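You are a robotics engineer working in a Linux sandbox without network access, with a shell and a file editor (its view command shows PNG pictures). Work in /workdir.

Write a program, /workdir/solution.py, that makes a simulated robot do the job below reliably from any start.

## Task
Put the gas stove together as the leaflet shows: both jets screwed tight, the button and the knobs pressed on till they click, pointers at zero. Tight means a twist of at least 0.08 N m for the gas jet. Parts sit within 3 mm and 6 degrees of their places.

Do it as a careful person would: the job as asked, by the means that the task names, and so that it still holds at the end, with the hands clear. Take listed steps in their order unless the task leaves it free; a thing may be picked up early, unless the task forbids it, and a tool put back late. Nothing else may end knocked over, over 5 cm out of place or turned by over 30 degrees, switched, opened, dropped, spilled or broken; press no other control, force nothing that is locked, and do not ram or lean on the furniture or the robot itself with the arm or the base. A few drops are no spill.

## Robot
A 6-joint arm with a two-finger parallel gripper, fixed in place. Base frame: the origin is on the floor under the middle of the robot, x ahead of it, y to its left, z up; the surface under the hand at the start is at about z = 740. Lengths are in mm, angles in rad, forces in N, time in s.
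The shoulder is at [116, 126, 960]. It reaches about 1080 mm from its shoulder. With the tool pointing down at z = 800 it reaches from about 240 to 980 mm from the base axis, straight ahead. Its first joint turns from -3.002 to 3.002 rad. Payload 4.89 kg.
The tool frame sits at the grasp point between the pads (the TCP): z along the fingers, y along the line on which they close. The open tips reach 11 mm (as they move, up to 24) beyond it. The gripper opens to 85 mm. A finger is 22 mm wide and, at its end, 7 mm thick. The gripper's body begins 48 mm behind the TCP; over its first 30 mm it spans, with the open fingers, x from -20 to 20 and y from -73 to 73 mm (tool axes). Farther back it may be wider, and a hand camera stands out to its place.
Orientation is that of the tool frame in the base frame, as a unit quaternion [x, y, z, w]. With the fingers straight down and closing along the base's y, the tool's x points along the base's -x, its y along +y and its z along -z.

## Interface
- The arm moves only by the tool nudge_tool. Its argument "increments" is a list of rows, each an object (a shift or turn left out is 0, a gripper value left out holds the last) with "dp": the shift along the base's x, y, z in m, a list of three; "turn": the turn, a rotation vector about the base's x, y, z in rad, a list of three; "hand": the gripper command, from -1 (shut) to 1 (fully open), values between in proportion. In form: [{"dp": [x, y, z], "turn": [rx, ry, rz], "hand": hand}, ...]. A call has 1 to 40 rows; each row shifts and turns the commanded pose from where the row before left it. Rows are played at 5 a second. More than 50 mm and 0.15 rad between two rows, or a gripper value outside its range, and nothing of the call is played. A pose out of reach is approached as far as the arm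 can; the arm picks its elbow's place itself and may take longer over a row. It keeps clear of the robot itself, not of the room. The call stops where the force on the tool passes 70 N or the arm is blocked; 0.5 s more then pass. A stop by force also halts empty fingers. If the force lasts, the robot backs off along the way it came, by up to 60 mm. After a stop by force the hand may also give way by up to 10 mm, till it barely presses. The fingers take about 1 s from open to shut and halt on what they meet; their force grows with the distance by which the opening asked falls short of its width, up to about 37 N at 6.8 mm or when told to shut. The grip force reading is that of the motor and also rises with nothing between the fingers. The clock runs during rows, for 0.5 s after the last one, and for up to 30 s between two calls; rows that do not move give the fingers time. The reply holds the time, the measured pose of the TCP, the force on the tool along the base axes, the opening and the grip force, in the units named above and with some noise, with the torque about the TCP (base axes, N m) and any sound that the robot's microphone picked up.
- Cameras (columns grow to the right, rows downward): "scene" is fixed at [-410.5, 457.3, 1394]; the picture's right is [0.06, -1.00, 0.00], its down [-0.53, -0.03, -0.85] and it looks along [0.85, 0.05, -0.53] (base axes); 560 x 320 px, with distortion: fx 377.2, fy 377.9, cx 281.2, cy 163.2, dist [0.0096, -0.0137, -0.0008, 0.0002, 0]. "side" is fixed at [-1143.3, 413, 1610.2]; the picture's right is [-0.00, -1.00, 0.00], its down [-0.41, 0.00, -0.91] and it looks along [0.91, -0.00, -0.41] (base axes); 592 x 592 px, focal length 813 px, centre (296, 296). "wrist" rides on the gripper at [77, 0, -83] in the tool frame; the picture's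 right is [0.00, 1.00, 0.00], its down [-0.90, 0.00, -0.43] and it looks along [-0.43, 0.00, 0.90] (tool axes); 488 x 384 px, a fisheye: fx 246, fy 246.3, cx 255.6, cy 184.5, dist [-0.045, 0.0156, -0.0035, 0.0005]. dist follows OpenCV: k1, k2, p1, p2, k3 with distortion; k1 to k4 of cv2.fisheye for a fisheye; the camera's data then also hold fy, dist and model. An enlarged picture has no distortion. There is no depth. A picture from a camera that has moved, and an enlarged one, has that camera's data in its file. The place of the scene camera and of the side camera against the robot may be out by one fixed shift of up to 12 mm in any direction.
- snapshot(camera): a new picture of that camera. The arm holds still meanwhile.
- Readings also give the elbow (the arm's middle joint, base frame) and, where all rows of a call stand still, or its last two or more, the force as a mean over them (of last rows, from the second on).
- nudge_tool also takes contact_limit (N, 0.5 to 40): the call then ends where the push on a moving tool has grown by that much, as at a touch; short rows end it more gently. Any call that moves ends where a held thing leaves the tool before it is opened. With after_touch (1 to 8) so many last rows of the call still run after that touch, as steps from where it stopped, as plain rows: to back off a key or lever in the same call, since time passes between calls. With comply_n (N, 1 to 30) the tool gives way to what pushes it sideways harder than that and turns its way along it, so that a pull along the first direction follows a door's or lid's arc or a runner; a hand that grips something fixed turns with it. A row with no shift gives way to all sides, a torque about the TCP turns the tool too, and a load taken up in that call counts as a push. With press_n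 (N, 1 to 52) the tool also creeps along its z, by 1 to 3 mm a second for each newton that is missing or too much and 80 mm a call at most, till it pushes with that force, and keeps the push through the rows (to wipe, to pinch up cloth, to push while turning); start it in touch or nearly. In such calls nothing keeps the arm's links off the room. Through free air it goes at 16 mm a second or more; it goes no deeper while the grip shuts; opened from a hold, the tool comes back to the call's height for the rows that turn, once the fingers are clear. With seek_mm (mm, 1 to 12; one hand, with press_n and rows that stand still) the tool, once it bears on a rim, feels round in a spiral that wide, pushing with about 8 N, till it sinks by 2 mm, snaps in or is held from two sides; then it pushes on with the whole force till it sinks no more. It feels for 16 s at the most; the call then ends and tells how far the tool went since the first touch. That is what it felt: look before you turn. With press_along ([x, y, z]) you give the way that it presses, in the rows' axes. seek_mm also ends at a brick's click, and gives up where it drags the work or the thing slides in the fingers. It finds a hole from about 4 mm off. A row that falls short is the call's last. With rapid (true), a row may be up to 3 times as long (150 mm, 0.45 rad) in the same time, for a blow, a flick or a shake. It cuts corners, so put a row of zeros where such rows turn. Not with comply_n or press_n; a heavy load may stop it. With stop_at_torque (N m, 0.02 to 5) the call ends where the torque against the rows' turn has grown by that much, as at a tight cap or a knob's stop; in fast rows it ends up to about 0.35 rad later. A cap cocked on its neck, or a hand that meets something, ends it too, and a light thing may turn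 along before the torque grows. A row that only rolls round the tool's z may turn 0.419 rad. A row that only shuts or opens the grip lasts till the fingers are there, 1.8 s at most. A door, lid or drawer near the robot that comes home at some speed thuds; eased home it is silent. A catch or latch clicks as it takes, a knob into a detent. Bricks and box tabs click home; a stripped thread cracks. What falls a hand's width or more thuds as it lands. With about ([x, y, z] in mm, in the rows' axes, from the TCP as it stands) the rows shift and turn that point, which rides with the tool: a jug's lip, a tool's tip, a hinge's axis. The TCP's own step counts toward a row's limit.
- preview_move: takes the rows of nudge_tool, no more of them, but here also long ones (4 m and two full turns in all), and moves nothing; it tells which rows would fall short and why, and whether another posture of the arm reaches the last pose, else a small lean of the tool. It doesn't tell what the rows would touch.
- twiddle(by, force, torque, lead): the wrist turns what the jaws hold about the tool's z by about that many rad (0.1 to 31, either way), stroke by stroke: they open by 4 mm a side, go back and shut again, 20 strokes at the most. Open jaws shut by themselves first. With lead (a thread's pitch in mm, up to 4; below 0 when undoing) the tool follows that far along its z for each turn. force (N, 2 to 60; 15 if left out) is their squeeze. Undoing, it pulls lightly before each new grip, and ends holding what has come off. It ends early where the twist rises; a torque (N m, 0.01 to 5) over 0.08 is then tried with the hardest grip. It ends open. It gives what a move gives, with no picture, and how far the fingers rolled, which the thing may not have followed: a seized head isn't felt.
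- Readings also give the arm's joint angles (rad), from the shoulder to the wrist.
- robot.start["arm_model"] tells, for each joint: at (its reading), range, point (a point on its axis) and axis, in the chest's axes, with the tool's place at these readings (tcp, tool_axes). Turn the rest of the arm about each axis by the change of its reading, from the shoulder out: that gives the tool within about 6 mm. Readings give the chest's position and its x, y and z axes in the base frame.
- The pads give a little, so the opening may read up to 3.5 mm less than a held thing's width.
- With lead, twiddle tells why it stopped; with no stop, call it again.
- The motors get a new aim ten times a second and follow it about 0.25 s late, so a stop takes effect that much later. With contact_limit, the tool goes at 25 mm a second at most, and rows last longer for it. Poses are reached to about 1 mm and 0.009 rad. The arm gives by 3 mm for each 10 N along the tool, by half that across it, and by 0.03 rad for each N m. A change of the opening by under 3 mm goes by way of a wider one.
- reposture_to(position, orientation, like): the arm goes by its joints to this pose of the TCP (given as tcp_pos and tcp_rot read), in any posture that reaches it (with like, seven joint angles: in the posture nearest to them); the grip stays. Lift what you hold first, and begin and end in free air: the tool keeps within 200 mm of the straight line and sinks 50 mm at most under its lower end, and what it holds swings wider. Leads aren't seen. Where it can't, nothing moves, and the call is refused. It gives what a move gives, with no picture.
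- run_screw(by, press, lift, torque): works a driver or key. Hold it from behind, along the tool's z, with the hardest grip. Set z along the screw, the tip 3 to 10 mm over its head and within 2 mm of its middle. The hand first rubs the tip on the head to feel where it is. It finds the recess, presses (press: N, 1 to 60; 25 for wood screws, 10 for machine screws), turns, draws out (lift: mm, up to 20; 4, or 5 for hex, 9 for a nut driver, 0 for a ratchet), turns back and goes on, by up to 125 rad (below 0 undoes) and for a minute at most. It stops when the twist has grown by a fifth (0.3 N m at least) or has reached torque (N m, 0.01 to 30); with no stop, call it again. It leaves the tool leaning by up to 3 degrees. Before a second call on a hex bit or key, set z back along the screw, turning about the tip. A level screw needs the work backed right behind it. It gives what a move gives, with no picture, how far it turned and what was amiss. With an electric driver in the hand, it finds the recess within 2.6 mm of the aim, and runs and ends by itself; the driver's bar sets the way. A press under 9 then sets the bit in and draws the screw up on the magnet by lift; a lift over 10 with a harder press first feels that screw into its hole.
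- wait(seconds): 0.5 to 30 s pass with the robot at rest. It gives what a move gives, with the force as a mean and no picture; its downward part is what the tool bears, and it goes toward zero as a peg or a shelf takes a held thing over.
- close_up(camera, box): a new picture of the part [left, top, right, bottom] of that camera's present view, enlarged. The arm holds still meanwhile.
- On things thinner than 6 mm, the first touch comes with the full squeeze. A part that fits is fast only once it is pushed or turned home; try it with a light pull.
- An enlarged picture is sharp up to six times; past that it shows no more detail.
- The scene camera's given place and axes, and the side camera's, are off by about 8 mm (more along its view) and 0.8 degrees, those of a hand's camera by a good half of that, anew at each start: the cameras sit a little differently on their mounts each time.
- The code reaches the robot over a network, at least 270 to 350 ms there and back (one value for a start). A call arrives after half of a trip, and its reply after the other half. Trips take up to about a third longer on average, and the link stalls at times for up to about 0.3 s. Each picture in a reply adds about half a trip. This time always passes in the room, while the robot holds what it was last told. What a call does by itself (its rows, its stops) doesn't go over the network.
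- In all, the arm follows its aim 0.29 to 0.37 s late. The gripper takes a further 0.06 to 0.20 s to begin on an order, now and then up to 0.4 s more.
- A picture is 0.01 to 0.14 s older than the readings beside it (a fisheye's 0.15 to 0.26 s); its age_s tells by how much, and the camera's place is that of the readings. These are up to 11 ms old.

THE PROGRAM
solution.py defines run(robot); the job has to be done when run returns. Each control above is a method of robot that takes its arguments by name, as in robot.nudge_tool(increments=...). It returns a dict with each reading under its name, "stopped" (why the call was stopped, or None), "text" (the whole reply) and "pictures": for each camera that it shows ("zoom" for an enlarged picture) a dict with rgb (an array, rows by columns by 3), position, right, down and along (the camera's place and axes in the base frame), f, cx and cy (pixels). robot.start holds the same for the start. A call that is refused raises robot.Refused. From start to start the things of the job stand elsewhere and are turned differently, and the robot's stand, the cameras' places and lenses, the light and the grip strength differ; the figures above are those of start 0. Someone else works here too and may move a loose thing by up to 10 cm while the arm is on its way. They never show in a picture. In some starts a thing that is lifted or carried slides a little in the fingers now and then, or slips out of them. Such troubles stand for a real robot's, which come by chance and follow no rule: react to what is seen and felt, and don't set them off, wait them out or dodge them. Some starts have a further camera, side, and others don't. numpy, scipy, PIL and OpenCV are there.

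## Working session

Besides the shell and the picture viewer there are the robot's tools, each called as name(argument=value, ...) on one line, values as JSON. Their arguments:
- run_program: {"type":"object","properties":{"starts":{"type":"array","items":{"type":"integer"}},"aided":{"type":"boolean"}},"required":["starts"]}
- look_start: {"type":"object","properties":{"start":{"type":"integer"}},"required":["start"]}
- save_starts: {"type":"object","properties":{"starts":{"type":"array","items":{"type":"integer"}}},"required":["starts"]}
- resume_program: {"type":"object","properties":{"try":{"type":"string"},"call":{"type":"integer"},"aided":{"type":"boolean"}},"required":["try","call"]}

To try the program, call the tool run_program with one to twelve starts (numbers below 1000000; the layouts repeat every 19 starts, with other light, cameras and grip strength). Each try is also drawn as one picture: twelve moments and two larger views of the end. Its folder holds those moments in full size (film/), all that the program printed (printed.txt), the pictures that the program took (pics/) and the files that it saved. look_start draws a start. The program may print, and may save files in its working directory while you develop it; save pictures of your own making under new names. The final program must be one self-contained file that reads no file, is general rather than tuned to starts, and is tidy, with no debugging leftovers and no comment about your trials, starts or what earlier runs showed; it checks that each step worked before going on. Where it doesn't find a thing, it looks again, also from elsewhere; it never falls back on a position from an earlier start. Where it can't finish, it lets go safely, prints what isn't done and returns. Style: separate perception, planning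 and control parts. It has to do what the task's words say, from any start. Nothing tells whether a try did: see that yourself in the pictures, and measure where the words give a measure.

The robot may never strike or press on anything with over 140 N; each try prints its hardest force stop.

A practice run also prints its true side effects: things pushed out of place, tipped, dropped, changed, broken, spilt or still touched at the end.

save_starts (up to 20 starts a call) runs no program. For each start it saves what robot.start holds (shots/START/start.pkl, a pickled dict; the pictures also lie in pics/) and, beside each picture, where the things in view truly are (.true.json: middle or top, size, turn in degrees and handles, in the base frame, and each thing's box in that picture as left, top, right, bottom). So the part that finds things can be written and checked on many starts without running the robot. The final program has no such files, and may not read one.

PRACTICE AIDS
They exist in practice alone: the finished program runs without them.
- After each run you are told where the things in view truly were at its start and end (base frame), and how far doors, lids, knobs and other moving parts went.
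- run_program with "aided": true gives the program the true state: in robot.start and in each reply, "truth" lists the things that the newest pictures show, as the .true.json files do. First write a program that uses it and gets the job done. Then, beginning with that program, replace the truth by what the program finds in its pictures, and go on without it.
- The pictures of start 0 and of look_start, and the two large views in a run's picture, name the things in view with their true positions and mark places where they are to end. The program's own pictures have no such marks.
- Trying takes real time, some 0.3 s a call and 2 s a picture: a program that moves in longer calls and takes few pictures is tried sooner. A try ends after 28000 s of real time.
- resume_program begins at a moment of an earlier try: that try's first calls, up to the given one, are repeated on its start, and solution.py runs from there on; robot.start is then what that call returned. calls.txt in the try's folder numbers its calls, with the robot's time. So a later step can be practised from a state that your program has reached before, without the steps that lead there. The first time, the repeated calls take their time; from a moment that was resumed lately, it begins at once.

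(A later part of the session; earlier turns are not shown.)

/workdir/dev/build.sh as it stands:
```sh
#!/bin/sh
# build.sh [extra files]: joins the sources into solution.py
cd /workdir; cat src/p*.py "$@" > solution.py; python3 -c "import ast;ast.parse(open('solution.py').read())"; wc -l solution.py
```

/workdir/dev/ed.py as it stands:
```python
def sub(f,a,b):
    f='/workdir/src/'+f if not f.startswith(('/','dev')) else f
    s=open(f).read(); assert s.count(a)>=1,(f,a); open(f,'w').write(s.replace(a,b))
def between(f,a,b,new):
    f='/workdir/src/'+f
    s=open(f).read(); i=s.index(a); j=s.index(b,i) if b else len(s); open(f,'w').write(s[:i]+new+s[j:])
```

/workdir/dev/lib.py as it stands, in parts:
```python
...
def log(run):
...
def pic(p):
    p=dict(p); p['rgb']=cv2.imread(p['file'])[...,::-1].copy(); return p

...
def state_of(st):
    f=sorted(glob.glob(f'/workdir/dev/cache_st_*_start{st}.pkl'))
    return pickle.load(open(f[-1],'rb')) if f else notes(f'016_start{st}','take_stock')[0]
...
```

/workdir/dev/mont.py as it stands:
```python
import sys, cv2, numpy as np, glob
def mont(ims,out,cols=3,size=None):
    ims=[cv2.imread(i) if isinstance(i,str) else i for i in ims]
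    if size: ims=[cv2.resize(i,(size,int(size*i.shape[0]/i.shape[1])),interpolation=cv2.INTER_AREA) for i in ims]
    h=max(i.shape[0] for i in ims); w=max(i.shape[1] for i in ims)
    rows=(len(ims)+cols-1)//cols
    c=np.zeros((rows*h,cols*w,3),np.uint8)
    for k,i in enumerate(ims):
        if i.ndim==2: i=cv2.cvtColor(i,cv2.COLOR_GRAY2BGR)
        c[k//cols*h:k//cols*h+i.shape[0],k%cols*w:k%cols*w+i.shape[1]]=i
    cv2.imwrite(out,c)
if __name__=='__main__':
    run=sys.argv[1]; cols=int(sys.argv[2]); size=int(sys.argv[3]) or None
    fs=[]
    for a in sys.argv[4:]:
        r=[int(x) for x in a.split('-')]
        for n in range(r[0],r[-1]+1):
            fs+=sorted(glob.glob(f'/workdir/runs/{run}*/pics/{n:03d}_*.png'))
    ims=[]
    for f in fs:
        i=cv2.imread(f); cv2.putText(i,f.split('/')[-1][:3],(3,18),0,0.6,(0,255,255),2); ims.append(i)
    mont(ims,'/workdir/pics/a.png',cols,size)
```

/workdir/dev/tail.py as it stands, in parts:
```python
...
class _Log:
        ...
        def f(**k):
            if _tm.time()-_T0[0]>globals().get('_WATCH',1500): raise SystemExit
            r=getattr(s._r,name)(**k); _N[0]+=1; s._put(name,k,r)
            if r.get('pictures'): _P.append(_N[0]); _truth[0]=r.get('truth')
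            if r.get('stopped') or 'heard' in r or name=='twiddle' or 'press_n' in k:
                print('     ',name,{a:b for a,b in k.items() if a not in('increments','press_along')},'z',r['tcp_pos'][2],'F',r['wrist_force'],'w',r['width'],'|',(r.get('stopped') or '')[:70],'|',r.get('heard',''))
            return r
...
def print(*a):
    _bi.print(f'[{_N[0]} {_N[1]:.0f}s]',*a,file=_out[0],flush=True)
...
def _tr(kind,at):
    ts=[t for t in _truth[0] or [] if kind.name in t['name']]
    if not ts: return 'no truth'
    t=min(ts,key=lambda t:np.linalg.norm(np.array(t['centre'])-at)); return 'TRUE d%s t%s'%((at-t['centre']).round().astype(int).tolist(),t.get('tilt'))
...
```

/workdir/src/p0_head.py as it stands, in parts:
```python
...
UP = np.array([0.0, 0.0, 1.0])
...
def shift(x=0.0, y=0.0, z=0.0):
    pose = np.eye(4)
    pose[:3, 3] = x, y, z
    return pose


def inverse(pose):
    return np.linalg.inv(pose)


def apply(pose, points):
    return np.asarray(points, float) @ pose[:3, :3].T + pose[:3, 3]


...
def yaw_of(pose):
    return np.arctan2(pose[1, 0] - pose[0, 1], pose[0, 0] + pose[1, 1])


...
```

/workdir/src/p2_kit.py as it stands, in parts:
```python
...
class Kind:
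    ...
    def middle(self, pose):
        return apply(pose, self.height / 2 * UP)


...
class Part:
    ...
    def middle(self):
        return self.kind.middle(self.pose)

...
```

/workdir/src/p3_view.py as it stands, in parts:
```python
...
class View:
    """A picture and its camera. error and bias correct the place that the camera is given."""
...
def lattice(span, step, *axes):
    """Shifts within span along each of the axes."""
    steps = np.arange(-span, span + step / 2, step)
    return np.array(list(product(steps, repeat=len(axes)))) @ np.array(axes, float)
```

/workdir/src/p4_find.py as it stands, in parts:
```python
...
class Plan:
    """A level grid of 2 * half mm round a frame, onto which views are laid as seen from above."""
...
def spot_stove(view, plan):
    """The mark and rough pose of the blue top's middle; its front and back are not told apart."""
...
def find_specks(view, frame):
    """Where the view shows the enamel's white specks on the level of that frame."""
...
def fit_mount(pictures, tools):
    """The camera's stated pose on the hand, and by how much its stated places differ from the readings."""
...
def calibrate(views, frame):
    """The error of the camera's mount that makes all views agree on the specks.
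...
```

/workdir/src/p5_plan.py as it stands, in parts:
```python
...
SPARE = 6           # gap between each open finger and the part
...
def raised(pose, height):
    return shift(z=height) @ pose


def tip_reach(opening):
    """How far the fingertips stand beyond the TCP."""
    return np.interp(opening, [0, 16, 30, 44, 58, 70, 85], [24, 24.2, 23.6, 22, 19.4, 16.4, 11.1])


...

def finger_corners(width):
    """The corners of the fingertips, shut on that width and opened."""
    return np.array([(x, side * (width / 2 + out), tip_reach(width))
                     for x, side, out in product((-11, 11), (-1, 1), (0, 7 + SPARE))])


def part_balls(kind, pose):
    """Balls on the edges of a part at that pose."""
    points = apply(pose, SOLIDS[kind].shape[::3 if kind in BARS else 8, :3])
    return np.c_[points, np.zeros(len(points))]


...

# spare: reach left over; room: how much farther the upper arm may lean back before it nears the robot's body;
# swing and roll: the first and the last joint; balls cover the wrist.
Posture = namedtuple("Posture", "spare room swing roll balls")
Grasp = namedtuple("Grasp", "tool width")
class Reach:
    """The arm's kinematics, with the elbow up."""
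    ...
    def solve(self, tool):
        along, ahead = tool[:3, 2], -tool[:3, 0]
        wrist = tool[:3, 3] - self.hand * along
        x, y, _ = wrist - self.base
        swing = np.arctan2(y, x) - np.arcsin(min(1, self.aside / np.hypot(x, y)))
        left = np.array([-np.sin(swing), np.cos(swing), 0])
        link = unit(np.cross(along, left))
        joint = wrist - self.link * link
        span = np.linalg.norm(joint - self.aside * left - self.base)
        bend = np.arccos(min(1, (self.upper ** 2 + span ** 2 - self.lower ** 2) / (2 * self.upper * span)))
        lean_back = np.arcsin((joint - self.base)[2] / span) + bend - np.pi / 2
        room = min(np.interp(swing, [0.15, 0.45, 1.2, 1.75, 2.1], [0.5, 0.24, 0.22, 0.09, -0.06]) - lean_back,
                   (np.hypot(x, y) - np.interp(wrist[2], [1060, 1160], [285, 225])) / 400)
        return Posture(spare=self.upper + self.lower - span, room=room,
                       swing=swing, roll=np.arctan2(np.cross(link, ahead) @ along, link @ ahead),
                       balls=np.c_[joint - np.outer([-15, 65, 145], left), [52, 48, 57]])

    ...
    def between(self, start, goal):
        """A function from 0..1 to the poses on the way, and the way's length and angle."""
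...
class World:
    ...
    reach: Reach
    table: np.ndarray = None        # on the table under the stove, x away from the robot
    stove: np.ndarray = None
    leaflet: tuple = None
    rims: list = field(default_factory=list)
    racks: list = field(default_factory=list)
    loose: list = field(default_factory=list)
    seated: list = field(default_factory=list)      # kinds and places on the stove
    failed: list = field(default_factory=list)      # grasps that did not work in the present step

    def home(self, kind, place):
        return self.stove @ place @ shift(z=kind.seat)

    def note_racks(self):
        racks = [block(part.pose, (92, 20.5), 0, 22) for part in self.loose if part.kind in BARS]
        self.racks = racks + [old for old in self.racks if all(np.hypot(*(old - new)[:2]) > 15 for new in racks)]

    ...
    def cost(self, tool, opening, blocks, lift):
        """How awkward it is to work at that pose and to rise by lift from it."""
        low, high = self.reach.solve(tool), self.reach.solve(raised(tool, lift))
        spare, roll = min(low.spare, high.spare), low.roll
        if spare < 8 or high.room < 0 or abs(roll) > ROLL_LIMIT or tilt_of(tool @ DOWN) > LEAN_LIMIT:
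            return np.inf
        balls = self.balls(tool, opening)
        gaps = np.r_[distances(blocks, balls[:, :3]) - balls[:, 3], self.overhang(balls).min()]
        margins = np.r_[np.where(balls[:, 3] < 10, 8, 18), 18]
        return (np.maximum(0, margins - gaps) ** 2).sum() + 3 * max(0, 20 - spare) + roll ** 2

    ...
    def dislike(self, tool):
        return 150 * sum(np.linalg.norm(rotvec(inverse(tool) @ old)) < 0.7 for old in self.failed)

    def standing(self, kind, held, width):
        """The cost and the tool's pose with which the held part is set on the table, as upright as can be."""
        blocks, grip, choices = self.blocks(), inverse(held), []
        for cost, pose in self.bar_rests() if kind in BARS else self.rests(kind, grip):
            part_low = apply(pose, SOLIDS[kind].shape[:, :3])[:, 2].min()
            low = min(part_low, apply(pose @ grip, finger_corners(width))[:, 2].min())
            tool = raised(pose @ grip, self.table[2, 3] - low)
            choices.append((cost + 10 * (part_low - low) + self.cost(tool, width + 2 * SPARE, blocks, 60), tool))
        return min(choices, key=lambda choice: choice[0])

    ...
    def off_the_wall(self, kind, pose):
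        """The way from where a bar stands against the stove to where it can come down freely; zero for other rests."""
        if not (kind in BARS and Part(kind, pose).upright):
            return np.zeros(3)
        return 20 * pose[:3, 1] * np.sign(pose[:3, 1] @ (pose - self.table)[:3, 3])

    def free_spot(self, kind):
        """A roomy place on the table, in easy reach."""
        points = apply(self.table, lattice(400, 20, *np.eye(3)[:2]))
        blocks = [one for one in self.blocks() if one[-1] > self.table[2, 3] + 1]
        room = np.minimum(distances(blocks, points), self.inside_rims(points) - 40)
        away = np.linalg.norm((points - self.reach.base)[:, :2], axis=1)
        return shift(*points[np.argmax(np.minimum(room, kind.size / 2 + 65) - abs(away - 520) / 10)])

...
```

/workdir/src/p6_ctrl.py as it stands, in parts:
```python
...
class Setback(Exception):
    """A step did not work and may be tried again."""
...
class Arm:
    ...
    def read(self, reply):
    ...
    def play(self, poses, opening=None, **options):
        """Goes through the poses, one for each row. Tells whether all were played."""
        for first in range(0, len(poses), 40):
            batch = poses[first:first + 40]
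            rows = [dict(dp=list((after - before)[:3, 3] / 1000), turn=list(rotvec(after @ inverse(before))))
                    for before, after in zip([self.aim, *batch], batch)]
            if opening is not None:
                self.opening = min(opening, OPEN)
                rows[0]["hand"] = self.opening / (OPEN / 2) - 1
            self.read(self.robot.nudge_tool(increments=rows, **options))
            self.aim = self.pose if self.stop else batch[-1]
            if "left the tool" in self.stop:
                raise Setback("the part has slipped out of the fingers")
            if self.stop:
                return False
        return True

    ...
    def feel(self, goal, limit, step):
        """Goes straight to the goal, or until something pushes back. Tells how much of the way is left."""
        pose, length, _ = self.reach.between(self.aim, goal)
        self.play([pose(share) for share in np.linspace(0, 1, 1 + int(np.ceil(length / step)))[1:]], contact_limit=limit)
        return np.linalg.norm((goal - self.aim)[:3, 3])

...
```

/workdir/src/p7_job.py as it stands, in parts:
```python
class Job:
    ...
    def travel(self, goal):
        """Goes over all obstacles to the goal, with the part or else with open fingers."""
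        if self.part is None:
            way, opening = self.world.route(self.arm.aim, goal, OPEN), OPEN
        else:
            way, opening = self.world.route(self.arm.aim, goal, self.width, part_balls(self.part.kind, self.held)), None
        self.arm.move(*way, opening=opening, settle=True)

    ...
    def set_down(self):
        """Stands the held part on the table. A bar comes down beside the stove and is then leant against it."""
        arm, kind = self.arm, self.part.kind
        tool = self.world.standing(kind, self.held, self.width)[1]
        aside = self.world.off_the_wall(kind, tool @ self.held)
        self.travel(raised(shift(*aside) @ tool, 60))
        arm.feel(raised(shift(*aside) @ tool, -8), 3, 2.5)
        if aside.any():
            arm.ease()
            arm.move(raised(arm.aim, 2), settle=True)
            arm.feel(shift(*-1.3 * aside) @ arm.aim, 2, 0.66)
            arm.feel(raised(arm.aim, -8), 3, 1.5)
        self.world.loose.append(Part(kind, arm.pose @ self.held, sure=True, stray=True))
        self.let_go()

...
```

```bash
cd /workdir; python3 - <<'EOF'
exec(open('/workdir/dev/lib.py').read())
def P(r):
    p=shift(*r['tcp_pos']); p[:3,:3]=Rotation.from_quat(r['tcp_rot']).as_matrix(); return p
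for run in ('027_start9','027_start15','024_start15','023_start11','026_start15'):
    L=log(run); st=state_of(run.split('start')[1])['stove']
    for k,(n,a,r) in enumerate(L[:-2]):
        if a.get('contact_limit')==5 and r.get('stopped') and len(a['increments'])<12:
            want=np.array(L[k-1][2]['tcp_pos'])+1000*sum(np.array(x['dp']) for x in a['increments']); p=P(r)
            c=apply(inverse(st)@p,finger_corners(12))
            print(run,k,'left',(p[:3,:3].T@(want-p[:3,3])).round(1),'low corner',c[c[:,2].argmin()].round(1),'w next',L[k+1][2].get('width'),L[k+2][2].get('width'))
EOF
```

```text
027_start9 140 left [-0.7 -0.   6.9] low corner [ 38.7 -56.6  12.4] w next 85.1 None
027_start9 154 left [ 0.4  1.1 10.1] low corner [  1.5 -51.9  11.7] w next 85.1 None
027_start9 168 left [0.2 0.1 7.6] low corner [  1.3 -53.1  12.2] w next 85.2 None
027_start9 182 left [-0.9  0.7  9.6] low corner [  1.2 -53.5  12. ] w next 85.2 None
027_start9 199 left [-0.4 -0.5 10.2] low corner [ 38.4 -54.   12.2] w next 85.3 None
027_start15 25 left [0.6 0.9 1.5] low corner [ 350.9 -155.9  -45.9] w next 12.2 12.2
027_start15 71 left [ 0.1 -0.1  2.8] low corner [ 403.4 -109.5  -45.8] w next 12.2 12.2
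027_start15 164 left [1.  0.8 1.3] low corner [ 293.8 -204.4  -45.7] w next 12.1 12.1
024_start15 84 left [-0.9 -1.2 12.4] low corner [-255.2  -62.2  -36.6] w next 24.0 85.0
024_start15 99 left [-1.5  0.3  9.8] low corner [-274.   -95.8  -36.9] w next 23.9 85.1
024_start15 118 left [-0.9  0.1 10.1] low corner [-262.   -59.3  -36.7] w next 23.4 84.7
023_start11 288 left [ 0.   1.3 11.7] low corner [-200.3 -112.2  -36.6] w next 23.6 85.2
023_start11 302 left [-0.7 -0.9  1.4] low corner [-203.4 -113.2  -46.1] w next 12.1 12.1
026_start15 76 left [-0.6 -0.8  1.2] low corner [ 357.2 -135.   -45.6] w next 12.2 12.2
026_start15 219 left [-0.   0.3  1.7] low corner [214.9 -70.9 -45.9] w next 12.1 12.1
```

```bash
cd /workdir; python3 - <<'EOF'
exec(open('/workdir/dev/ed.py').read())
between('p5_plan.py','def finger_corners','def part_balls','''def finger_ends(width):
    """Points on the ends of the fingers, from shut on that width to opened."""
    return np.array([(x, side * (width / 2 + out), tip_reach(width))
                     for x, side, out in product(np.linspace(-11, 11, 5), (-1, 1), np.linspace(0, 7 + SPARE, 3))])


''')
sub('p5_plan.py','finger_corners','finger_ends')
sub('p5_plan.py','''# spare: reach left over; room: how much farther the upper arm may lean back before it nears the robot's body;
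# swing and roll: the first and the last joint; balls cover the wrist.
Posture = namedtuple("Posture", "spare room swing roll balls")''','''# spare: reach left over; fold: how much farther the elbow can shut; room: below 0 where the arm nears the robot's
# body or itself; swing and roll: the first and the last joint; balls cover the wrist.
Posture = namedtuple("Posture", "spare fold room swing roll balls")''')
sub('p5_plan.py','''[285, 225])) / 400)
        return Posture(spare=self.upper + self.lower - span, room=room,''','''[285, 225])) / 400, (span - 175) / 400)
        return Posture(spare=self.upper + self.lower - span, fold=span - 175, room=room,''')
sub('p5_plan.py','if spare < 8 or high.room < 0 or abs','if spare < 8 or min(low.fold, high.room) < 0 or abs')
sub('p5_plan.py','''            choices.append((cost + 10 * (part_low - low) + self.cost(tool, width + 2 * SPARE, blocks, 60), tool))
''','''            cost += max(self.cost(shift(*way) @ tool, width + 2 * SPARE, blocks, 60)
                        for way in (0 * UP, self.off_the_wall(kind, pose)))
            choices.append((cost + 10 * (part_low - low) + self.dislike(tool), tool))
''')
sub('p5_plan.py','''        points = apply(self.table, lattice(400, 20, *np.eye(3)[:2]))
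''','''        points = lattice(400, 20, *np.eye(3)[:2])
        points = apply(self.table, points[points[:, 0] < 30])
''')
sub('p5_plan.py','# grasps that did not work in the present step','# poses of the tool that did not work in the present step')
sub('p6_ctrl.py','''            self.aim = self.pose if self.stop else batch[-1]
''','''            if not self.stop and "press_n" not in options and np.linalg.norm((self.pose - batch[-1])[:3, 3]) > 20:
                self.stop = "out of reach"
            self.aim = self.pose if self.stop else batch[-1]
''')
sub('p7_job.py','''        self.travel(raised(shift(*aside) @ tool, 60))
        arm.feel(raised(shift(*aside) @ tool, -8), 3, 2.5)
''','''        self.world.failed.append(tool)
        self.travel(raised(shift(*aside) @ tool, 60))
        if arm.feel(raised(shift(*aside) @ tool, -8), 3, 2.5) > 20 and "reach" in arm.stop:
            raise Setback(f"the arm cannot set the {kind.name} down there")
        self.world.failed.pop()
''')
EOF
sed -n '/def standing/,/def rests/p' src/p5_plan.py; grep -n "def lattice" -A6 src/p3_view.py
python3 - <<'EOF'
exec(open('/workdir/dev/lib.py').read())
# would the new elbow limit have ruled out poses of earlier normal runs?
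def P(r):
    p=shift(*r['tcp_pos']); p[:3,:3]=Rotation.from_quat(r['tcp_rot']).as_matrix(); return p
for d in sorted(glob.glob('runs/016_*')):
    L=log(d[5:]); R=Reach(L[0][2]); print(d[9:],round(min(R.solve(P(r)).fold for n,a,r in L if 'tcp_pos' in r)),end='; ')
EOF
```

```text
    def standing(self, kind, held, width):
        """The cost and the tool's pose with which the held part is set on the table, as upright as can be."""
        blocks, grip, choices = self.blocks(), inverse(held), []
        for cost, pose in self.bar_rests() if kind in BARS else self.rests(kind, grip):
            part_low = apply(pose, SOLIDS[kind].shape[:, :3])[:, 2].min()
            low = min(part_low, apply(pose @ grip, finger_ends(width))[:, 2].min())
            tool = raised(pose @ grip, self.table[2, 3] - low)
            cost += max(self.cost(shift(*way) @ tool, width + 2 * SPARE, blocks, 60)
                        for way in (0 * UP, self.off_the_wall(kind, pose)))
            choices.append((cost + 10 * (part_low - low) + self.dislike(tool), tool))
        return min(choices, key=lambda choice: choice[0])

    def rests(self, kind, grip):
174:def lattice(span, step, *axes):
175-    """Shifts within span along each of the axes."""
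176-    steps = np.arange(-span, span + step / 2, step)
177-    return np.array(list(product(steps, repeat=len(axes)))) @ np.array(axes, float)
start10 4; start11 12; start12 132; start14 20; start15 121; start2 138; start4 180; start5 37; start6 49; start7 77; start8 170; start9 29; 
```

```bash
cd /workdir; echo "_WATCH=2400" > dev/w.py; dev/build.sh dev/w.py dev/tail.py; cat dev/ev.py | head -40
```

```text
2237 solution.py
# ev.py RUN...: the unusual events of runs, each with the step that it belongs to
import sys,re
skip=re.compile(r"fit_|take ->|insert ->|take_stock|study_stove ->|== (recover|overview|put_on|set_down)|\{'(contact_limit|press_n)|torque asked|-> True|has slipped out|ended early|does not go home")
for r in sys.argv[1:]:
    out=[]; m=''; last=None
    for l in open(f'/workdir/runs/{r}/out.txt'):
        l=re.sub(' +',' ',l.strip()); g=re.search(r'== put_on ([a-z ]+) ',l)
        if g: m=g.group(1)
        if skip.search(l) and not re.search('thud|left the tool|blocked|limit at',l.replace('ended early: stopped','')[:200]) or 'ended early' in l: continue
        l=re.sub(r'nudge_tool.*stopped in row \d+: ','',l); l=re.sub(r'; the commanded[^|]*','',l); l=re.sub(r' \d+s\]',']',l)
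        l=l.replace('the ','').replace(m,'~') if m else l
        out.append((f'<{m}> ' if m!=last else '')+l[:90]); last=m
    print('##',r,' '.join(out)[:900])
```

run_program(starts=[19,20,21,22,23,24,35,36])

```text
start 19: the program ran to its end; ended at 1444 s after 525 calls; force stops 0; side effects: none; picture: runs/028_start19/film.png
truly, at the start (base frame, mm): gas stove body middle [527.0, 476.0, 775.0], turned -47.0 degrees; drip dish middle [389.0, 709.0, 749.0], turned -42.0 degrees; mixer tube middle [286.0, 556.0, 760.0], turned 157.0 degrees; large flame crown middle [146.0, 642.0, 752.0], turned 115.0 degrees; large burner cap middle [362.0, 356.0, 747.0], turned -82.0 degrees; lower pan bar middle [286.0, 800.0, 793.0], turned 50.0 degrees; upper pan bar middle [255.0, 825.0, 793.0], turned 50.0 degrees; drip dish middle [788.0, 374.0, 749.0], turned -46.0 degrees; mixer tube middle [459.0, 230.0, 760.0], turned 89.0 degrees; small flame crown middle [844.0, 115.0, 752.0], turned -178.0 degrees; small burner cap middle [633.0, 134.0, 747.0], turned -33.0 degrees; lower pan bar middle [837.0, 279.0, 793.0], turned 42.0 degrees; upper pan bar middle [864.0, 249.0, 793.0], turned 42.0 degrees; gas jet middle [288.0, 455.0, 748.0], turned 13.0 degrees; stove knob middle [307.0, 634.0, 753.0], turned -53.0 degrees; gas jet middle [378.0, 252.0, 748.0], turned 139.0 degrees
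truly, at the end (base frame, mm): gas stove body middle [527.0, 476.0, 775.0], turned -47.0 degrees; drip dish middle [474.0, 551.0, 795.0], turned -76.0 degrees; mixer tube middle [475.0, 551.0, 811.0], turned -174.0 degrees; large flame crown middle [475.0, 552.0, 835.0], turned 83.0 degrees; large burner cap middle [474.0, 552.0, 848.0], turned -129.0 degrees; lower pan bar middle [475.0, 551.0, 834.0], turned -2.0 degrees; upper pan bar middle [475.0, 551.0, 834.0], turned 88.0 degrees; drip dish middle [598.0, 419.0, 795.0], turned -33.0 degrees; mixer tube middle [598.0, 420.0, 811.0], turned -114.0 degrees; small flame crown middle [599.0, 420.0, 835.0], turned -150.0 degrees; small burner cap middle [598.0, 421.0, 848.0], turned 10.0 degrees; lower pan bar middle [598.0, 420.0, 834.0], turned -2.0 degrees; upper pan bar middle [598.0, 419.0, 834.0], turned -92.0 degrees; gas jet middle [475.0, 551.0, 811.0], turned 149.0 degrees; stove knob middle [406.0, 486.0, 803.0], turned -47.0 degrees; gas jet middle [598.0, 420.0, 811.0], turned -47.0 degrees

start 20: the program ran to its end; ended at 1179 s after 445 calls; force stops 0; side effects: none; picture: runs/028_start20/film.png
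truly, at the start (base frame, mm): gas stove body middle [587.0, -82.0, 775.0], turned -88.0 degrees; drip dish middle [702.0, 189.0, 749.0], turned -91.0 degrees; mixer tube middle [342.0, 151.0, 760.0], turned 127.0 degrees; large flame crown middle [405.0, -63.0, 752.0], turned 141.0 degrees; large burner cap middle [493.0, 284.0, 747.0], turned 96.0 degrees; lower pan bar middle [754.0, 295.0, 793.0], turned 13.0 degrees; upper pan bar middle [745.0, 334.0, 793.0], turned 13.0 degrees; drip dish middle [688.0, -360.0, 749.0], turned -96.0 degrees; mixer tube middle [575.0, -587.0, 760.0], turned -102.0 degrees; small flame crown middle [528.0, -455.0, 752.0], turned -75.0 degrees; small burner cap middle [346.0, -286.0, 747.0], turned 84.0 degrees; lower pan bar middle [680.0, -451.0, 793.0], turned 2.0 degrees; upper pan bar middle [682.0, -491.0, 793.0], turned 2.0 degrees; gas jet middle [338.0, 13.0, 748.0], turned -87.0 degrees; stove knob middle [492.0, 193.0, 753.0], turned -102.0 degrees; gas jet middle [407.0, -293.0, 748.0], turned 176.0 degrees
truly, at the end (base frame, mm): gas stove body middle [587.0, -83.0, 775.0], turned -88.0 degrees; drip dish middle [598.0, 7.0, 795.0], turned -46.0 degrees; mixer tube middle [598.0, 8.0, 811.0], turned 113.0 degrees; large flame crown middle [598.0, 8.0, 835.0], turned 158.0 degrees; large burner cap middle [599.0, 8.0, 848.0], turned 67.0 degrees; lower pan bar middle [598.0, 8.0, 834.0], turned -44.0 degrees; upper pan bar middle [598.0, 8.0, 834.0], turned 46.0 degrees; drip dish middle [602.0, -172.0, 795.0], turned -81.0 degrees; mixer tube middle [602.0, -173.0, 811.0], turned -70.0 degrees; small flame crown middle [603.0, -172.0, 835.0], turned -44.0 degrees; small burner cap middle [603.0, -172.0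, 848.0], turned 115.0 degrees; lower pan bar middle [602.0, -172.0, 834.0], turned -44.0 degrees; upper pan bar middle [602.0, -173.0, 834.0], turned 46.0 degrees; gas jet middle [598.0, 8.0, 811.0], turned 61.0 degrees; stove knob middle [503.0, 5.0, 803.0], turned -88.0 degrees; gas jet middle [602.0, -172.0, 811.0], turned 4.0 degrees

start 21: the program ran to its end; ended at 1053 s after 384 calls; force stops 0; side effects: none; picture: runs/028_start21/film.png
truly, at the start (base frame, mm): gas stove body middle [573.0, 373.0, 775.0], turned -44.0 degrees; drip dish middle [338.0, 588.0, 749.0], turned -40.0 degrees; mixer tube middle [404.0, 294.0, 760.0], turned 12.0 degrees; large flame crown middle [111.0, 561.0, 752.0], turned 171.0 degrees; large burner cap middle [317.0, 347.0, 747.0], turned -156.0 degrees; lower pan bar middle [421.0, 759.0, 793.0], turned 37.0 degrees; upper pan bar middle [397.0, 791.0, 793.0], turned 37.0 degrees; drip dish middle [844.0, 255.0, 749.0], turned -45.0 degrees; mixer tube middle [542.0, 176.0, 760.0], turned -172.0 degrees; small flame crown middle [960.0, 44.0, 752.0], turned -150.0 degrees; small burner cap middle [634.0, 76.0, 747.0], turned -128.0 degrees; lower pan bar middle [841.0, 130.0, 793.0], turned 47.0 degrees; upper pan bar middle [871.0, 103.0, 793.0], turned 47.0 degrees; gas jet middle [353.0, 477.0, 748.0], turned 135.0 degrees; stove knob middle [171.0, 495.0, 753.0], turned -44.0 degrees; gas jet middle [474.0, 156.0, 748.0], turned 132.0 degrees
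truly, at the end (base frame, mm): gas stove body middle [572.0, 373.0, 775.0], turned -44.0 degrees; drip dish middle [516.0, 445.0, 795.0], turned 6.0 degrees; mixer tube middle [517.0, 446.0, 811.0], turned 21.0 degrees; large flame crown middle [517.0, 446.0, 835.0], turned 67.0 degrees; large burner cap middle [518.0, 446.0, 848.0], turned -155.0 degrees; lower pan bar middle [517.0, 445.0, 834.0], turned 1.0 degrees; upper pan bar middle [517.0, 445.0, 834.0], turned -89.0 degrees; drip dish middle [646.0, 321.0, 795.0], turned -46.0 degrees; mixer tube middle [646.0, 320.0, 811.0], turned -171.0 degrees; small flame crown middle [646.0, 320.0, 835.0], turned -134.0 degrees; small burner cap middle [647.0, 320.0, 848.0], turned -112.0 degrees; lower pan bar middle [646.0, 321.0, 834.0], turned 1.0 degrees; upper pan bar middle [646.0, 321.0, 834.0], turned 91.0 degrees; gas jet middle [517.0, 445.0, 811.0], turned -14.0 degrees; stove knob middle [451.0, 377.0, 803.0], turned -44.0 degrees; gas jet middle [647.0, 320.0, 811.0], turned -58.0 degrees

start 22: the program ran to its end; ended at 1045 s after 384 calls; force stops 0; side effects: none; picture: runs/028_start22/film.png
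truly, at the start (base frame, mm): gas stove body middle [488.0, 604.0, 775.0], turned -46.0 degrees; drip dish middle [383.0, 857.0, 749.0], turned -43.0 degrees; mixer tube middle [233.0, 624.0, 760.0], turned -48.0 degrees; large flame crown middle [377.0, 432.0, 752.0], turned 49.0 degrees; large burner cap middle [82.0, 697.0, 747.0], turned -165.0 degrees; lower pan bar middle [306.0, 906.0, 793.0], turned 43.0 degrees; upper pan bar middle [279.0, 936.0, 793.0], turned 43.0 degrees; drip dish middle [735.0, 472.0, 749.0], turned -54.0 degrees; mixer tube middle [455.0, 319.0, 760.0], turned 103.0 degrees; small flame crown middle [581.0, 376.0, 752.0], turned -152.0 degrees; small burner cap middle [523.0, 176.0, 747.0], turned 165.0 degrees; lower pan bar middle [775.0, 302.0, 793.0], turned 63.0 degrees; upper pan bar middle [811.0, 284.0, 793.0], turned 63.0 degrees; gas jet middle [149.0, 652.0, 748.0], turned 106.0 degrees; stove knob middle [285.0, 709.0, 753.0], turned -72.0 degrees; gas jet middle [481.0, 277.0, 748.0], turned 169.0 degrees
truly, at the end (base frame, mm): gas stove body middle [488.0, 604.0, 775.0], turned -46.0 degrees; drip dish middle [436.0, 678.0, 795.0], turned 31.0 degrees; mixer tube middle [435.0, 678.0, 811.0], turned -49.0 degrees; large flame crown middle [435.0, 678.0, 835.0], turned 49.0 degrees; large burner cap middle [435.0, 678.0, 848.0], turned 149.0 degrees; lower pan bar middle [561.0, 548.0, 834.0], turned -1.0 degrees; upper pan bar middle [435.0, 678.0, 834.0], turned 89.0 degrees; drip dish middle [561.0, 548.0, 795.0], turned -25.0 degrees; mixer tube middle [561.0, 548.0, 811.0], turned 132.0 degrees; small flame crown middle [561.0, 548.0, 835.0], turned -79.0 degrees; small burner cap middle [562.0, 548.0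, 848.0], turned -151.0 degrees; lower pan bar middle [436.0, 678.0, 834.0], turned -1.0 degrees; upper pan bar middle [561.0, 549.0, 834.0], turned 89.0 degrees; gas jet middle [435.0, 678.0, 811.0], turned -121.0 degrees; stove knob middle [367.0, 612.0, 803.0], turned -46.0 degrees; gas jet middle [560.0, 548.0, 811.0], turned 43.0 degrees

start 23: the program ran to its end; ended at 1231 s after 453 calls; force stops 0; side effects: none; picture: runs/028_start23/film.png
truly, at the start (base frame, mm): gas stove body middle [788.0, 170.0, 775.0], turned -91.0 degrees; drip dish middle [858.0, 423.0, 749.0], turned -91.0 degrees; mixer tube middle [728.0, 445.0, 760.0], turned 44.0 degrees; large flame crown middle [598.0, 228.0, 752.0], turned 75.0 degrees; large burner cap middle [449.0, 468.0, 747.0], turned 93.0 degrees; lower pan bar middle [789.0, 567.0, 793.0], turned 1.0 degrees; upper pan bar middle [788.0, 607.0, 793.0], turned 1.0 degrees; drip dish middle [792.0, -121.0, 749.0], turned -73.0 degrees; mixer tube middle [592.0, 27.0, 760.0], turned 156.0 degrees; small flame crown middle [525.0, 76.0, 752.0], turned -127.0 degrees; small burner cap middle [591.0, -276.0, 747.0], turned -113.0 degrees; lower pan bar middle [858.0, -229.0, 793.0], turned 5.0 degrees; upper pan bar middle [862.0, -269.0, 793.0], turned 5.0 degrees; gas jet middle [645.0, 361.0, 748.0], turned 8.0 degrees; stove knob middle [605.0, 415.0, 753.0], turned -105.0 degrees; gas jet middle [618.0, 75.0, 748.0], turned -127.0 degrees
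truly, at the end (base frame, mm): gas stove body middle [789.0, 170.0, 775.0], turned -91.0 degrees; drip dish middle [803.0, 260.0, 795.0], turned -17.0 degrees; mixer tube middle [803.0, 260.0, 811.0], turned 87.0 degrees; large flame crown middle [803.0, 260.0, 835.0], turned 74.0 degrees; large burner cap middle [803.0, 260.0, 848.0], turned 62.0 degrees; lower pan bar middle [803.0, 260.0, 834.0], turned -45.0 degrees; upper pan bar middle [803.0, 260.0, 834.0], turned 44.0 degrees; drip dish middle [802.0, 80.0, 795.0], turned -44.0 degrees; mixer tube middle [801.0, 80.0, 811.0], turned 155.0 degrees; small flame crown middle [801.0, 80.0, 835.0], turned -127.0 degrees; small burner cap middle [801.0, 80.0, 848.0], turned -83.0 degrees; lower pan bar middle [801.0, 80.0, 834.0], turned -46.0 degrees; upper pan bar middle [801.0, 80.0, 834.0], turned 44.0 degrees; gas jet middle [803.0, 260.0, 811.0], turned 74.0 degrees; stove knob middle [708.0, 261.0, 803.0], turned -90.0 degrees; gas jet middle [801.0, 80.0, 811.0], turned -44.0 degrees

start 24: the program ran to its end; ended at 976 s after 360 calls; force stops 0; side effects: none; picture: runs/028_start24/film.png
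truly, at the start (base frame, mm): gas stove body middle [629.0, -23.0, 775.0], turned -87.0 degrees; drip dish middle [710.0, 235.0, 749.0], turned -90.0 degrees; mixer tube middle [458.0, 166.0, 760.0], turned -133.0 degrees; large flame crown middle [590.0, 215.0, 752.0], turned -90.0 degrees; large burner cap middle [422.0, 271.0, 747.0], turned -132.0 degrees; lower pan bar middle [686.0, 361.0, 793.0], turned -9.0 degrees; upper pan bar middle [692.0, 400.0, 793.0], turned -9.0 degrees; drip dish middle [685.0, -282.0, 749.0], turned -89.0 degrees; mixer tube middle [416.0, -253.0, 760.0], turned 75.0 degrees; small flame crown middle [635.0, -518.0, 752.0], turned -61.0 degrees; small burner cap middle [390.0, -42.0, 747.0], turned 28.0 degrees; lower pan bar middle [672.0, -402.0, 793.0], turned 5.0 degrees; upper pan bar middle [676.0, -442.0, 793.0], turned 5.0 degrees; gas jet middle [462.0, 52.0, 748.0], turned -3.0 degrees; stove knob middle [522.0, 249.0, 753.0], turned -150.0 degrees; gas jet middle [427.0, -164.0, 748.0], turned 164.0 degrees
truly, at the end (base frame, mm): gas stove body middle [628.0, -23.0, 775.0], turned -87.0 degrees; drip dish middle [637.0, 68.0, 795.0], turned -133.0 degrees; mixer tube middle [637.0, 68.0, 811.0], turned -156.0 degrees; large flame crown middle [637.0, 68.0, 835.0], turned -162.0 degrees; large burner cap middle [638.0, 68.0, 848.0], turned -160.0 degrees; lower pan bar middle [637.0, 68.0, 834.0], turned -42.0 degrees; upper pan bar middle [637.0, 68.0, 834.0], turned -132.0 degrees; drip dish middle [647.0, -112.0, 795.0], turned -40.0 degrees; mixer tube middle [647.0, -112.0, 811.0], turned 108.0 degrees; small flame crown middle [647.0, -112.0, 835.0], turned -42.0 degrees; small burner cap middle [647.0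, -112.0, 848.0], turned 31.0 degrees; lower pan bar middle [647.0, -112.0, 834.0], turned -42.0 degrees; upper pan bar middle [646.0, -111.0, 834.0], turned 48.0 degrees; gas jet middle [637.0, 68.0, 811.0], turned 129.0 degrees; stove knob middle [543.0, 63.0, 803.0], turned -87.0 degrees; gas jet middle [646.0, -112.0, 811.0], turned -38.0 degrees

start 35: the program ran to its end; ended at 531 s after 264 calls; force stops 0; side effects: none; picture: runs/028_start35/film.png
truly, at the start (base frame, mm): gas stove body middle [416.0, 347.0, 775.0], turned -135.0 degrees; drip dish middle [382.0, 609.0, 749.0], turned 40.0 degrees; mixer tube middle [-53.0, 575.0, 760.0], turned -37.0 degrees; large flame crown middle [158.0, 581.0, 752.0], turned -68.0 degrees; large burner cap middle [416.0, 747.0, 747.0], turned -6.0 degrees; lower pan bar middle [196.0, 781.0, 793.0], turned 37.0 degrees; upper pan bar middle [172.0, 813.0, 793.0], turned 37.0 degrees; drip dish middle [494.0, 130.0, 749.0], turned 47.0 degrees; mixer tube middle [602.0, 480.0, 760.0], turned 21.0 degrees; small flame crown middle [686.0, 16.0, 752.0], turned -180.0 degrees; small burner cap middle [551.0, 19.0, 747.0], turned 160.0 degrees; lower pan bar middle [818.0, 317.0, 793.0], turned 62.0 degrees; upper pan bar middle [853.0, 298.0, 793.0], turned 62.0 degrees; gas jet middle [234.0, 398.0, 748.0], turned 170.0 degrees; stove knob middle [263.0, 652.0, 753.0], turned -108.0 degrees; gas jet middle [628.0, 310.0, 748.0], turned 28.0 degrees
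truly, at the end (base frame, mm): gas stove body middle [416.0, 347.0, 775.0], turned -135.0 degrees; drip dish middle [382.0, 609.0, 749.0], turned 40.0 degrees; mixer tube middle [-53.0, 575.0, 760.0], turned -37.0 degrees; large flame crown middle [158.0, 581.0, 752.0], turned -68.0 degrees; large burner cap middle [416.0, 747.0, 747.0], turned -6.0 degrees; lower pan bar middle [196.0, 781.0, 793.0], turned 37.0 degrees; upper pan bar middle [172.0, 813.0, 793.0], turned 37.0 degrees; drip dish middle [494.0, 130.0, 749.0], turned 47.0 degrees; mixer tube middle [602.0, 480.0, 760.0], turned 21.0 degrees; small flame crown middle [686.0, 16.0, 752.0], turned -180.0 degrees; small burner cap middle [551.0, 19.0, 747.0], turned 160.0 degrees; lower pan bar middle [818.0, 317.0, 793.0], turned 62.0 degrees; upper pan bar middle [853.0, 298.0, 793.0], turned 62.0 degrees; gas jet middle [234.0, 398.0, 748.0], turned 170.0 degrees; stove knob middle [263.0, 652.0, 753.0], turned -108.0 degrees; stove knob middle [712.0, 355.0, 753.0], turned 18.0 degrees

start 36: the program ran to its end; ended at 1073 s after 412 calls; force stops 0; side effects: none; picture: runs/028_start36/film.png
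truly, at the start (base frame, mm): gas stove body middle [557.0, 379.0, 775.0], turned -42.0 degrees; drip dish middle [416.0, 614.0, 749.0], turned -54.0 degrees; mixer tube middle [267.0, 748.0, 760.0], turned 20.0 degrees; large flame crown middle [354.0, 518.0, 752.0], turned -38.0 degrees; large burner cap middle [308.0, 336.0, 747.0], turned 151.0 degrees; lower pan bar middle [328.0, 675.0, 793.0], turned 45.0 degrees; upper pan bar middle [300.0, 704.0, 793.0], turned 45.0 degrees; drip dish middle [792.0, 225.0, 749.0], turned 51.0 degrees; mixer tube middle [524.0, 30.0, 760.0], turned 9.0 degrees; small flame crown middle [475.0, 189.0, 752.0], turned -106.0 degrees; small burner cap middle [1002.0, 79.0, 747.0], turned 145.0 degrees; lower pan bar middle [870.0, 166.0, 793.0], turned 45.0 degrees; upper pan bar middle [899.0, 138.0, 793.0], turned 45.0 degrees; gas jet middle [255.0, 453.0, 748.0], turned -106.0 degrees; stove knob middle [195.0, 473.0, 753.0], turned -5.0 degrees; gas jet middle [708.0, 175.0, 748.0], turned 25.0 degrees
truly, at the end (base frame, mm): gas stove body middle [557.0, 379.0, 775.0], turned -42.0 degrees; drip dish middle [500.0, 450.0, 795.0], turned 38.0 degrees; mixer tube middle [501.0, 450.0, 811.0], turned -83.0 degrees; large flame crown middle [500.0, 450.0, 835.0], turned -110.0 degrees; large burner cap middle [500.0, 450.0, 848.0], turned 154.0 degrees; lower pan bar middle [501.0, 450.0, 834.0], turned 3.0 degrees; upper pan bar middle [501.0, 450.0, 834.0], turned 93.0 degrees; drip dish middle [633.0, 328.0, 795.0], turned 84.0 degrees; mixer tube middle [633.0, 328.0, 811.0], turned 41.0 degrees; small flame crown middle [632.0, 328.0, 835.0], turned -88.0 degrees; small burner cap middle [633.0, 327.0, 848.0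], turned 163.0 degrees; lower pan bar middle [633.0, 329.0, 834.0], turned 3.0 degrees; upper pan bar middle [633.0, 328.0, 834.0], turned 93.0 degrees; gas jet middle [500.0, 450.0, 811.0], turned 47.0 degrees; stove knob middle [436.0, 380.0, 803.0], turned -43.0 degrees; stove knob middle [569.0, 258.0, 803.0], turned -43.0 degrees
```

```bash
cd /workdir; python3 dev/ev.py 028_start{19,20,21,22,23,24,36} | sed 's/fallen ~ near \[[^]]*\] ->/F/g; s/no truth//g' | cut -c1-700; echo; grep -v fit_standing runs/028_start35/out.txt | cut -c1-200 | head -30
```

```text
## 028_start19 <mixer tube> [171] fingers did not shut on ~ [177] ~ is not where it was seen <upper pan bar> [389] held thing left tool| [410] odd_spots -> [[0.70 920,229] [0.40 990,295] [0.38 825,211] [0.33 887,137] [0.07 505, [417] F [866, 246, 794] t6 q0.57  28s [426] F [864, 249, 793] t0 q0.63  21s [435] F [864, 249, 793] t0 q0.63  21s <knob> [525] stove is put together
## 028_start20 <upper pan bar> [282] held thing left tool| [302] odd_spots -> [[0.18 733,320] [0.11 706,413] [0.11 771,232] [0.09 828,335] [0.08 610, [309] F [746, 334, 793] t0 q0.63  22s [315] F [746, 334, 793] t0 q0.65  0s [321] F [746, 334, 793] t0 q0.65  0s <knob> [429] click -> False over -1.8 [445] stove is put together
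## 028_start21 <knob> [384] stove is put together
## 028_start22 <knob> [384] stove is put together
## 028_start23 <gas jet> [79] fingers did not shut on ~ [84] ~ is not where it was seen <mixer tube> [155] held thing left tool| [175] odd_spots -> [[1.38 727,442] [0.37 722,409] [0.35 776,-81] [0.29 675,623] [0.24 827, [181] F [726, 439, 760] t0 q0.77  5s [188] F [726, 439, 760] t0 q0.80  4s [197] F [726, 439, 761] t0 q0.80  4s [217] seat -> False over 4.6 <knob> [453] stove is put together
## 028_start24 <knob> [360] stove is put together
## 028_start36 <lower pan bar> [256] seat -> False over 12.3 <knob> [412] stove is put together

[1 3s] == overview 
[36 73s] the pictures of the stove don't agree
[38 79s] == overview 
[75 153s] the pictures of the stove don't agree
[78 161s] a move ended early: out of reach
[81 168s] a move ended early: out of reach
[83 173s] == overview 
[116 241s] the pictures of the stove don't agree
[119 250s] a move ended early: out of reach
[122 256s] a move ended early: out of reach
[124 262s] == overview 
[166 342s] the pictures of the stove don't agree
[169 350s] == overview 
[214 434s] the pictures of the stove don't agree
[217 442s] == overview 
[262 526s] the pictures of the stove don't agree
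[264 531s] not done: drip dish, drip dish, gas jet, gas jet, mixer tube, mixer tube, large flame crown, small flame crown, large burner cap, small burner cap, lower pan bar, lower pan bar, upper pan b
```

```bash
cd /workdir; cat > /tmp/k.py <<'EOF'
exec(open('/workdir/dev/lib.py').read())
def P(r):
    p=shift(*r['tcp_pos']); p[:3,:3]=Rotation.from_quat(r['tcp_rot']).as_matrix(); return p
L=log('028_start35')
cs=[c for c in range(20,37) if L[c][2].get('pictures')]; print(cs)
pics=[pic(list(L[c][2]['pictures'].values())[0]) for c in cs]
ov=[pic(list(L[c][2]['pictures'].values())[0]) for c in range(1,20) if L[c][2].get('pictures')]
mont([p['rgb'][...,::-1] for p in pics+ov[2::6]],'pics/a.png',5,260)
plan = Plan(shift(z=786), (1100, 1100), 8); mark,middle=spot_stove(View(pic(L[0][2]['pictures']['scene'])),plan); print(mark,middle[:3,3],np.degrees(yaw_of(middle)))
for p in ov[2::6]:
    mark,m=spot_stove(View(p),Plan(middle,(320,320),4)); print(mark,m[:3,3],np.degrees(yaw_of(m)))
tools=[P(L[c-1][2]) for c in cs]; mount,bias=fit_mount(pics,tools); print(bias)
views=[View(p,bias=bias) for p in pics]; print([len(find_specks(v,m)) for v in views]); f=calibrate(views,m); print(f and (f[0].round(3),len(f[1]),f[2]))
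EOF
python3 /tmp/k.py
```

```text
[20, 22, 24, 27, 29, 31, 33, 36]
0.6078598 [  4. 804. 786.] 81.0
0.042084496 [ 38.94942203 832.88836963 786.        ] 81.0
0.025668155 [137.75501534 894.18645059 786.        ] 171.0Traceback (most recent call last):
  File "/tmp/k.py", line 12, in <module>
    tools=[P(L[c-1][2]) for c in cs]; mount,bias=fit_mount(pics,tools); print(bias)
           ~^^^^^^^^^^^
  File "/tmp/k.py", line 3, in P
    p=shift(*r['tcp_pos']); p[:3,:3]=Rotation.from_quat(r['tcp_rot']).as_matrix(); return p
             ~^^^^^^^^^^^
KeyError: 'tcp_pos'
```

View /workdir/pics/a.png

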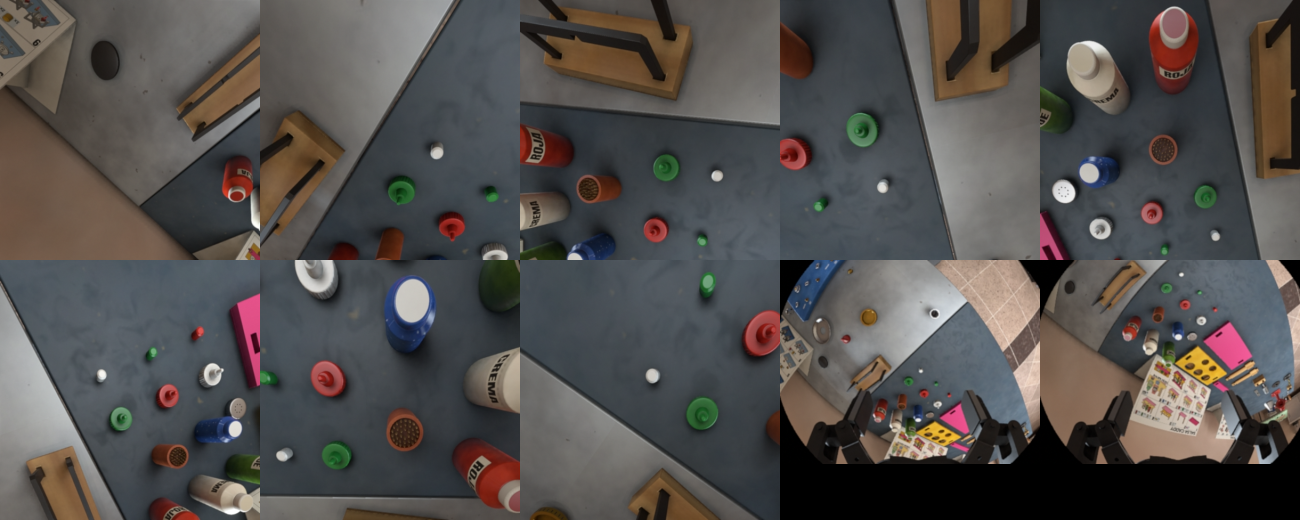

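save_starts(starts=[35,1000,1001,1002,1003,1004,1005,1006,1007,1008,1009,1010,1011,1012,1013,1014,1015,1016,1017,1018])

```text
shots/35: start.pkl, pics/000_scene.true.json, pics/000_wrist.true.json, pics/000_side.true.json
shots/1000: start.pkl, pics/000_scene.true.json, pics/000_wrist.true.json, pics/000_side.true.json
shots/1001: start.pkl, pics/000_scene.true.json, pics/000_wrist.true.json, pics/000_side.true.json
shots/1002: start.pkl, pics/000_scene.true.json, pics/000_wrist.true.json, pics/000_side.true.json
shots/1003: start.pkl, pics/000_scene.true.json, pics/000_wrist.true.json, pics/000_side.true.json
shots/1004: start.pkl, pics/000_scene.true.json, pics/000_wrist.true.json, pics/000_side.true.json
shots/1005: start.pkl, pics/000_scene.true.json, pics/000_wrist.true.json, pics/000_side.true.json
shots/1006: start.pkl, pics/000_scene.true.json, pics/000_wrist.true.json, pics/000_side.true.json
shots/1007: start.pkl, pics/000_scene.true.json, pics/000_wrist.true.json, pics/000_side.true.json
shots/1008: start.pkl, pics/000_scene.true.json, pics/000_wrist.true.json, pics/000_side.true.json
shots/1009: start.pkl, pics/000_scene.true.json, pics/000_wrist.true.json, pics/000_side.true.json
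shots/1010: start.pkl, pics/000_scene.true.json, pics/000_wrist.true.json, pics/000_side.true.json
shots/1011: start.pkl, pics/000_scene.true.json, pics/000_wrist.true.json, pics/000_side.true.json
shots/1012: start.pkl, pics/000_scene.true.json, pics/000_wrist.true.json, pics/000_side.true.json
shots/1013: start.pkl, pics/000_scene.true.json, pics/000_wrist.true.json, pics/000_side.true.json
shots/1014: start.pkl, pics/000_scene.true.json, pics/000_wrist.true.json, pics/000_side.true.json
shots/1015: start.pkl, pics/000_scene.true.json, pics/000_wrist.true.json, pics/000_side.true.json
shots/1016: start.pkl, pics/000_scene.true.json, pics/000_wrist.true.json, pics/000_side.true.json
shots/1017: start.pkl, pics/000_scene.true.json, pics/000_wrist.true.json, pics/000_side.true.json
shots/1018: start.pkl, pics/000_scene.true.json, pics/000_wrist.true.json, pics/000_side.true.json
```

save_starts(starts=[1019,1020,1021,1022,1023,1024,1025,1026,1027,1028,1029,1030,1031,1032,1033,1034,1035,1036,1037,1042])

```text
shots/1019: start.pkl, pics/000_scene.true.json, pics/000_wrist.true.json, pics/000_side.true.json
shots/1020: start.pkl, pics/000_scene.true.json, pics/000_wrist.true.json, pics/000_side.true.json
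shots/1021: start.pkl, pics/000_scene.true.json, pics/000_wrist.true.json, pics/000_side.true.json
shots/1022: start.pkl, pics/000_scene.true.json, pics/000_wrist.true.json, pics/000_side.true.json
shots/1023: start.pkl, pics/000_scene.true.json, pics/000_wrist.true.json, pics/000_side.true.json
shots/1024: start.pkl, pics/000_scene.true.json, pics/000_wrist.true.json, pics/000_side.true.json
shots/1025: start.pkl, pics/000_scene.true.json, pics/000_wrist.true.json, pics/000_side.true.json
shots/1026: start.pkl, pics/000_scene.true.json, pics/000_wrist.true.json, pics/000_side.true.json
shots/1027: start.pkl, pics/000_scene.true.json, pics/000_wrist.true.json, pics/000_side.true.json
shots/1028: start.pkl, pics/000_scene.true.json, pics/000_wrist.true.json, pics/000_side.true.json
shots/1029: start.pkl, pics/000_scene.true.json, pics/000_wrist.true.json, pics/000_side.true.json
shots/1030: start.pkl, pics/000_scene.true.json, pics/000_wrist.true.json, pics/000_side.true.json
shots/1031: start.pkl, pics/000_scene.true.json, pics/000_wrist.true.json, pics/000_side.true.json
shots/1032: start.pkl, pics/000_scene.true.json, pics/000_wrist.true.json, pics/000_side.true.json
shots/1033: start.pkl, pics/000_scene.true.json, pics/000_wrist.true.json, pics/000_side.true.json
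shots/1034: start.pkl, pics/000_scene.true.json, pics/000_wrist.true.json, pics/000_side.true.json
shots/1035: start.pkl, pics/000_scene.true.json, pics/000_wrist.true.json, pics/000_side.true.json
shots/1036: start.pkl, pics/000_scene.true.json, pics/000_wrist.true.json, pics/000_side.true.json
shots/1037: start.pkl, pics/000_scene.true.json, pics/000_wrist.true.json, pics/000_side.true.json
shots/1042: start.pkl, pics/000_scene.true.json, pics/000_wrist.true.json, pics/000_side.true.json
```

```bash
cd /workdir; ls shots | wc -l; cat > dev/spot.py <<'EOF'
exec(open('/workdir/dev/lib.py').read())
def shots():
    for d in sorted(glob.glob('/workdir/shots/*'),key=lambda d:int(d.split('/')[-1])):
        if not os.path.exists(d+'/start.pkl'): continue
        s=pickle.load(open(d+'/start.pkl','rb')); t=None
        for f in glob.glob(d+'/**/*.true.json',recursive=True):
            j=json.load(open(f)); j=j if isinstance(j,list) else j.get('things',j)
            t=next((x for x in j if 'stove body' in x['name']),t)
        if t: yield int(d.split('/')[-1]),s,t
EOF
cat > /tmp/k.py <<'EOF'
exec(open('/workdir/dev/spot.py').read())
plan = Plan(shift(z=786), (1100, 1100), 8); bad=[]; out=[]
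for n,s,t in shots():
    v=View(s['pictures']['scene']); mark,m=spot_stove(v,plan); e=np.linalg.norm(m[:2,3]-t['centre'][:2])
    out.append('%d:%.2f%s'%(n,mark,'!' if e>45 else ''))
    if e>45 or mark<0.45: bad.append(s['pictures']['scene']['rgb'][...,::-1])
print(' '.join(out)); cv2.imwrite('pics/a.png',np.hstack([cv2.resize(b,(420,240)) for b in bad[:3]]))
EOF
python3 /tmp/k.py
```

```text
59
0:0.76 1:0.67 2:0.84 3:0.89 4:0.86! 5:0.77 6:0.78 7:0.65 8:0.87 9:0.82 10:0.65 11:0.74 12:0.71 13:0.62 14:0.91 15:0.82 16:0.67 17:0.91 18:0.65! 35:0.61! 1000:0.85 1001:0.81 1002:0.74 1003:0.70 1004:0.74 1005:0.78 1006:0.84 1007:0.74! 1008:0.86 1009:0.71 1010:0.83 1011:0.54 1012:0.86 1013:0.69 1014:0.85 1015:0.68 1016:0.87 1017:0.85 1018:0.86 1019:0.61 1020:0.70 1021:0.54 1022:0.67! 1023:0.80 1024:0.88 1025:0.53! 1026:0.72 1027:0.75 1028:0.67 1029:0.75 1030:0.86 1031:0.66 1032:0.89 1033:0.24 1034:0.17! 1035:0.86 1036:0.77 1037:0.71 1042:0.64
```

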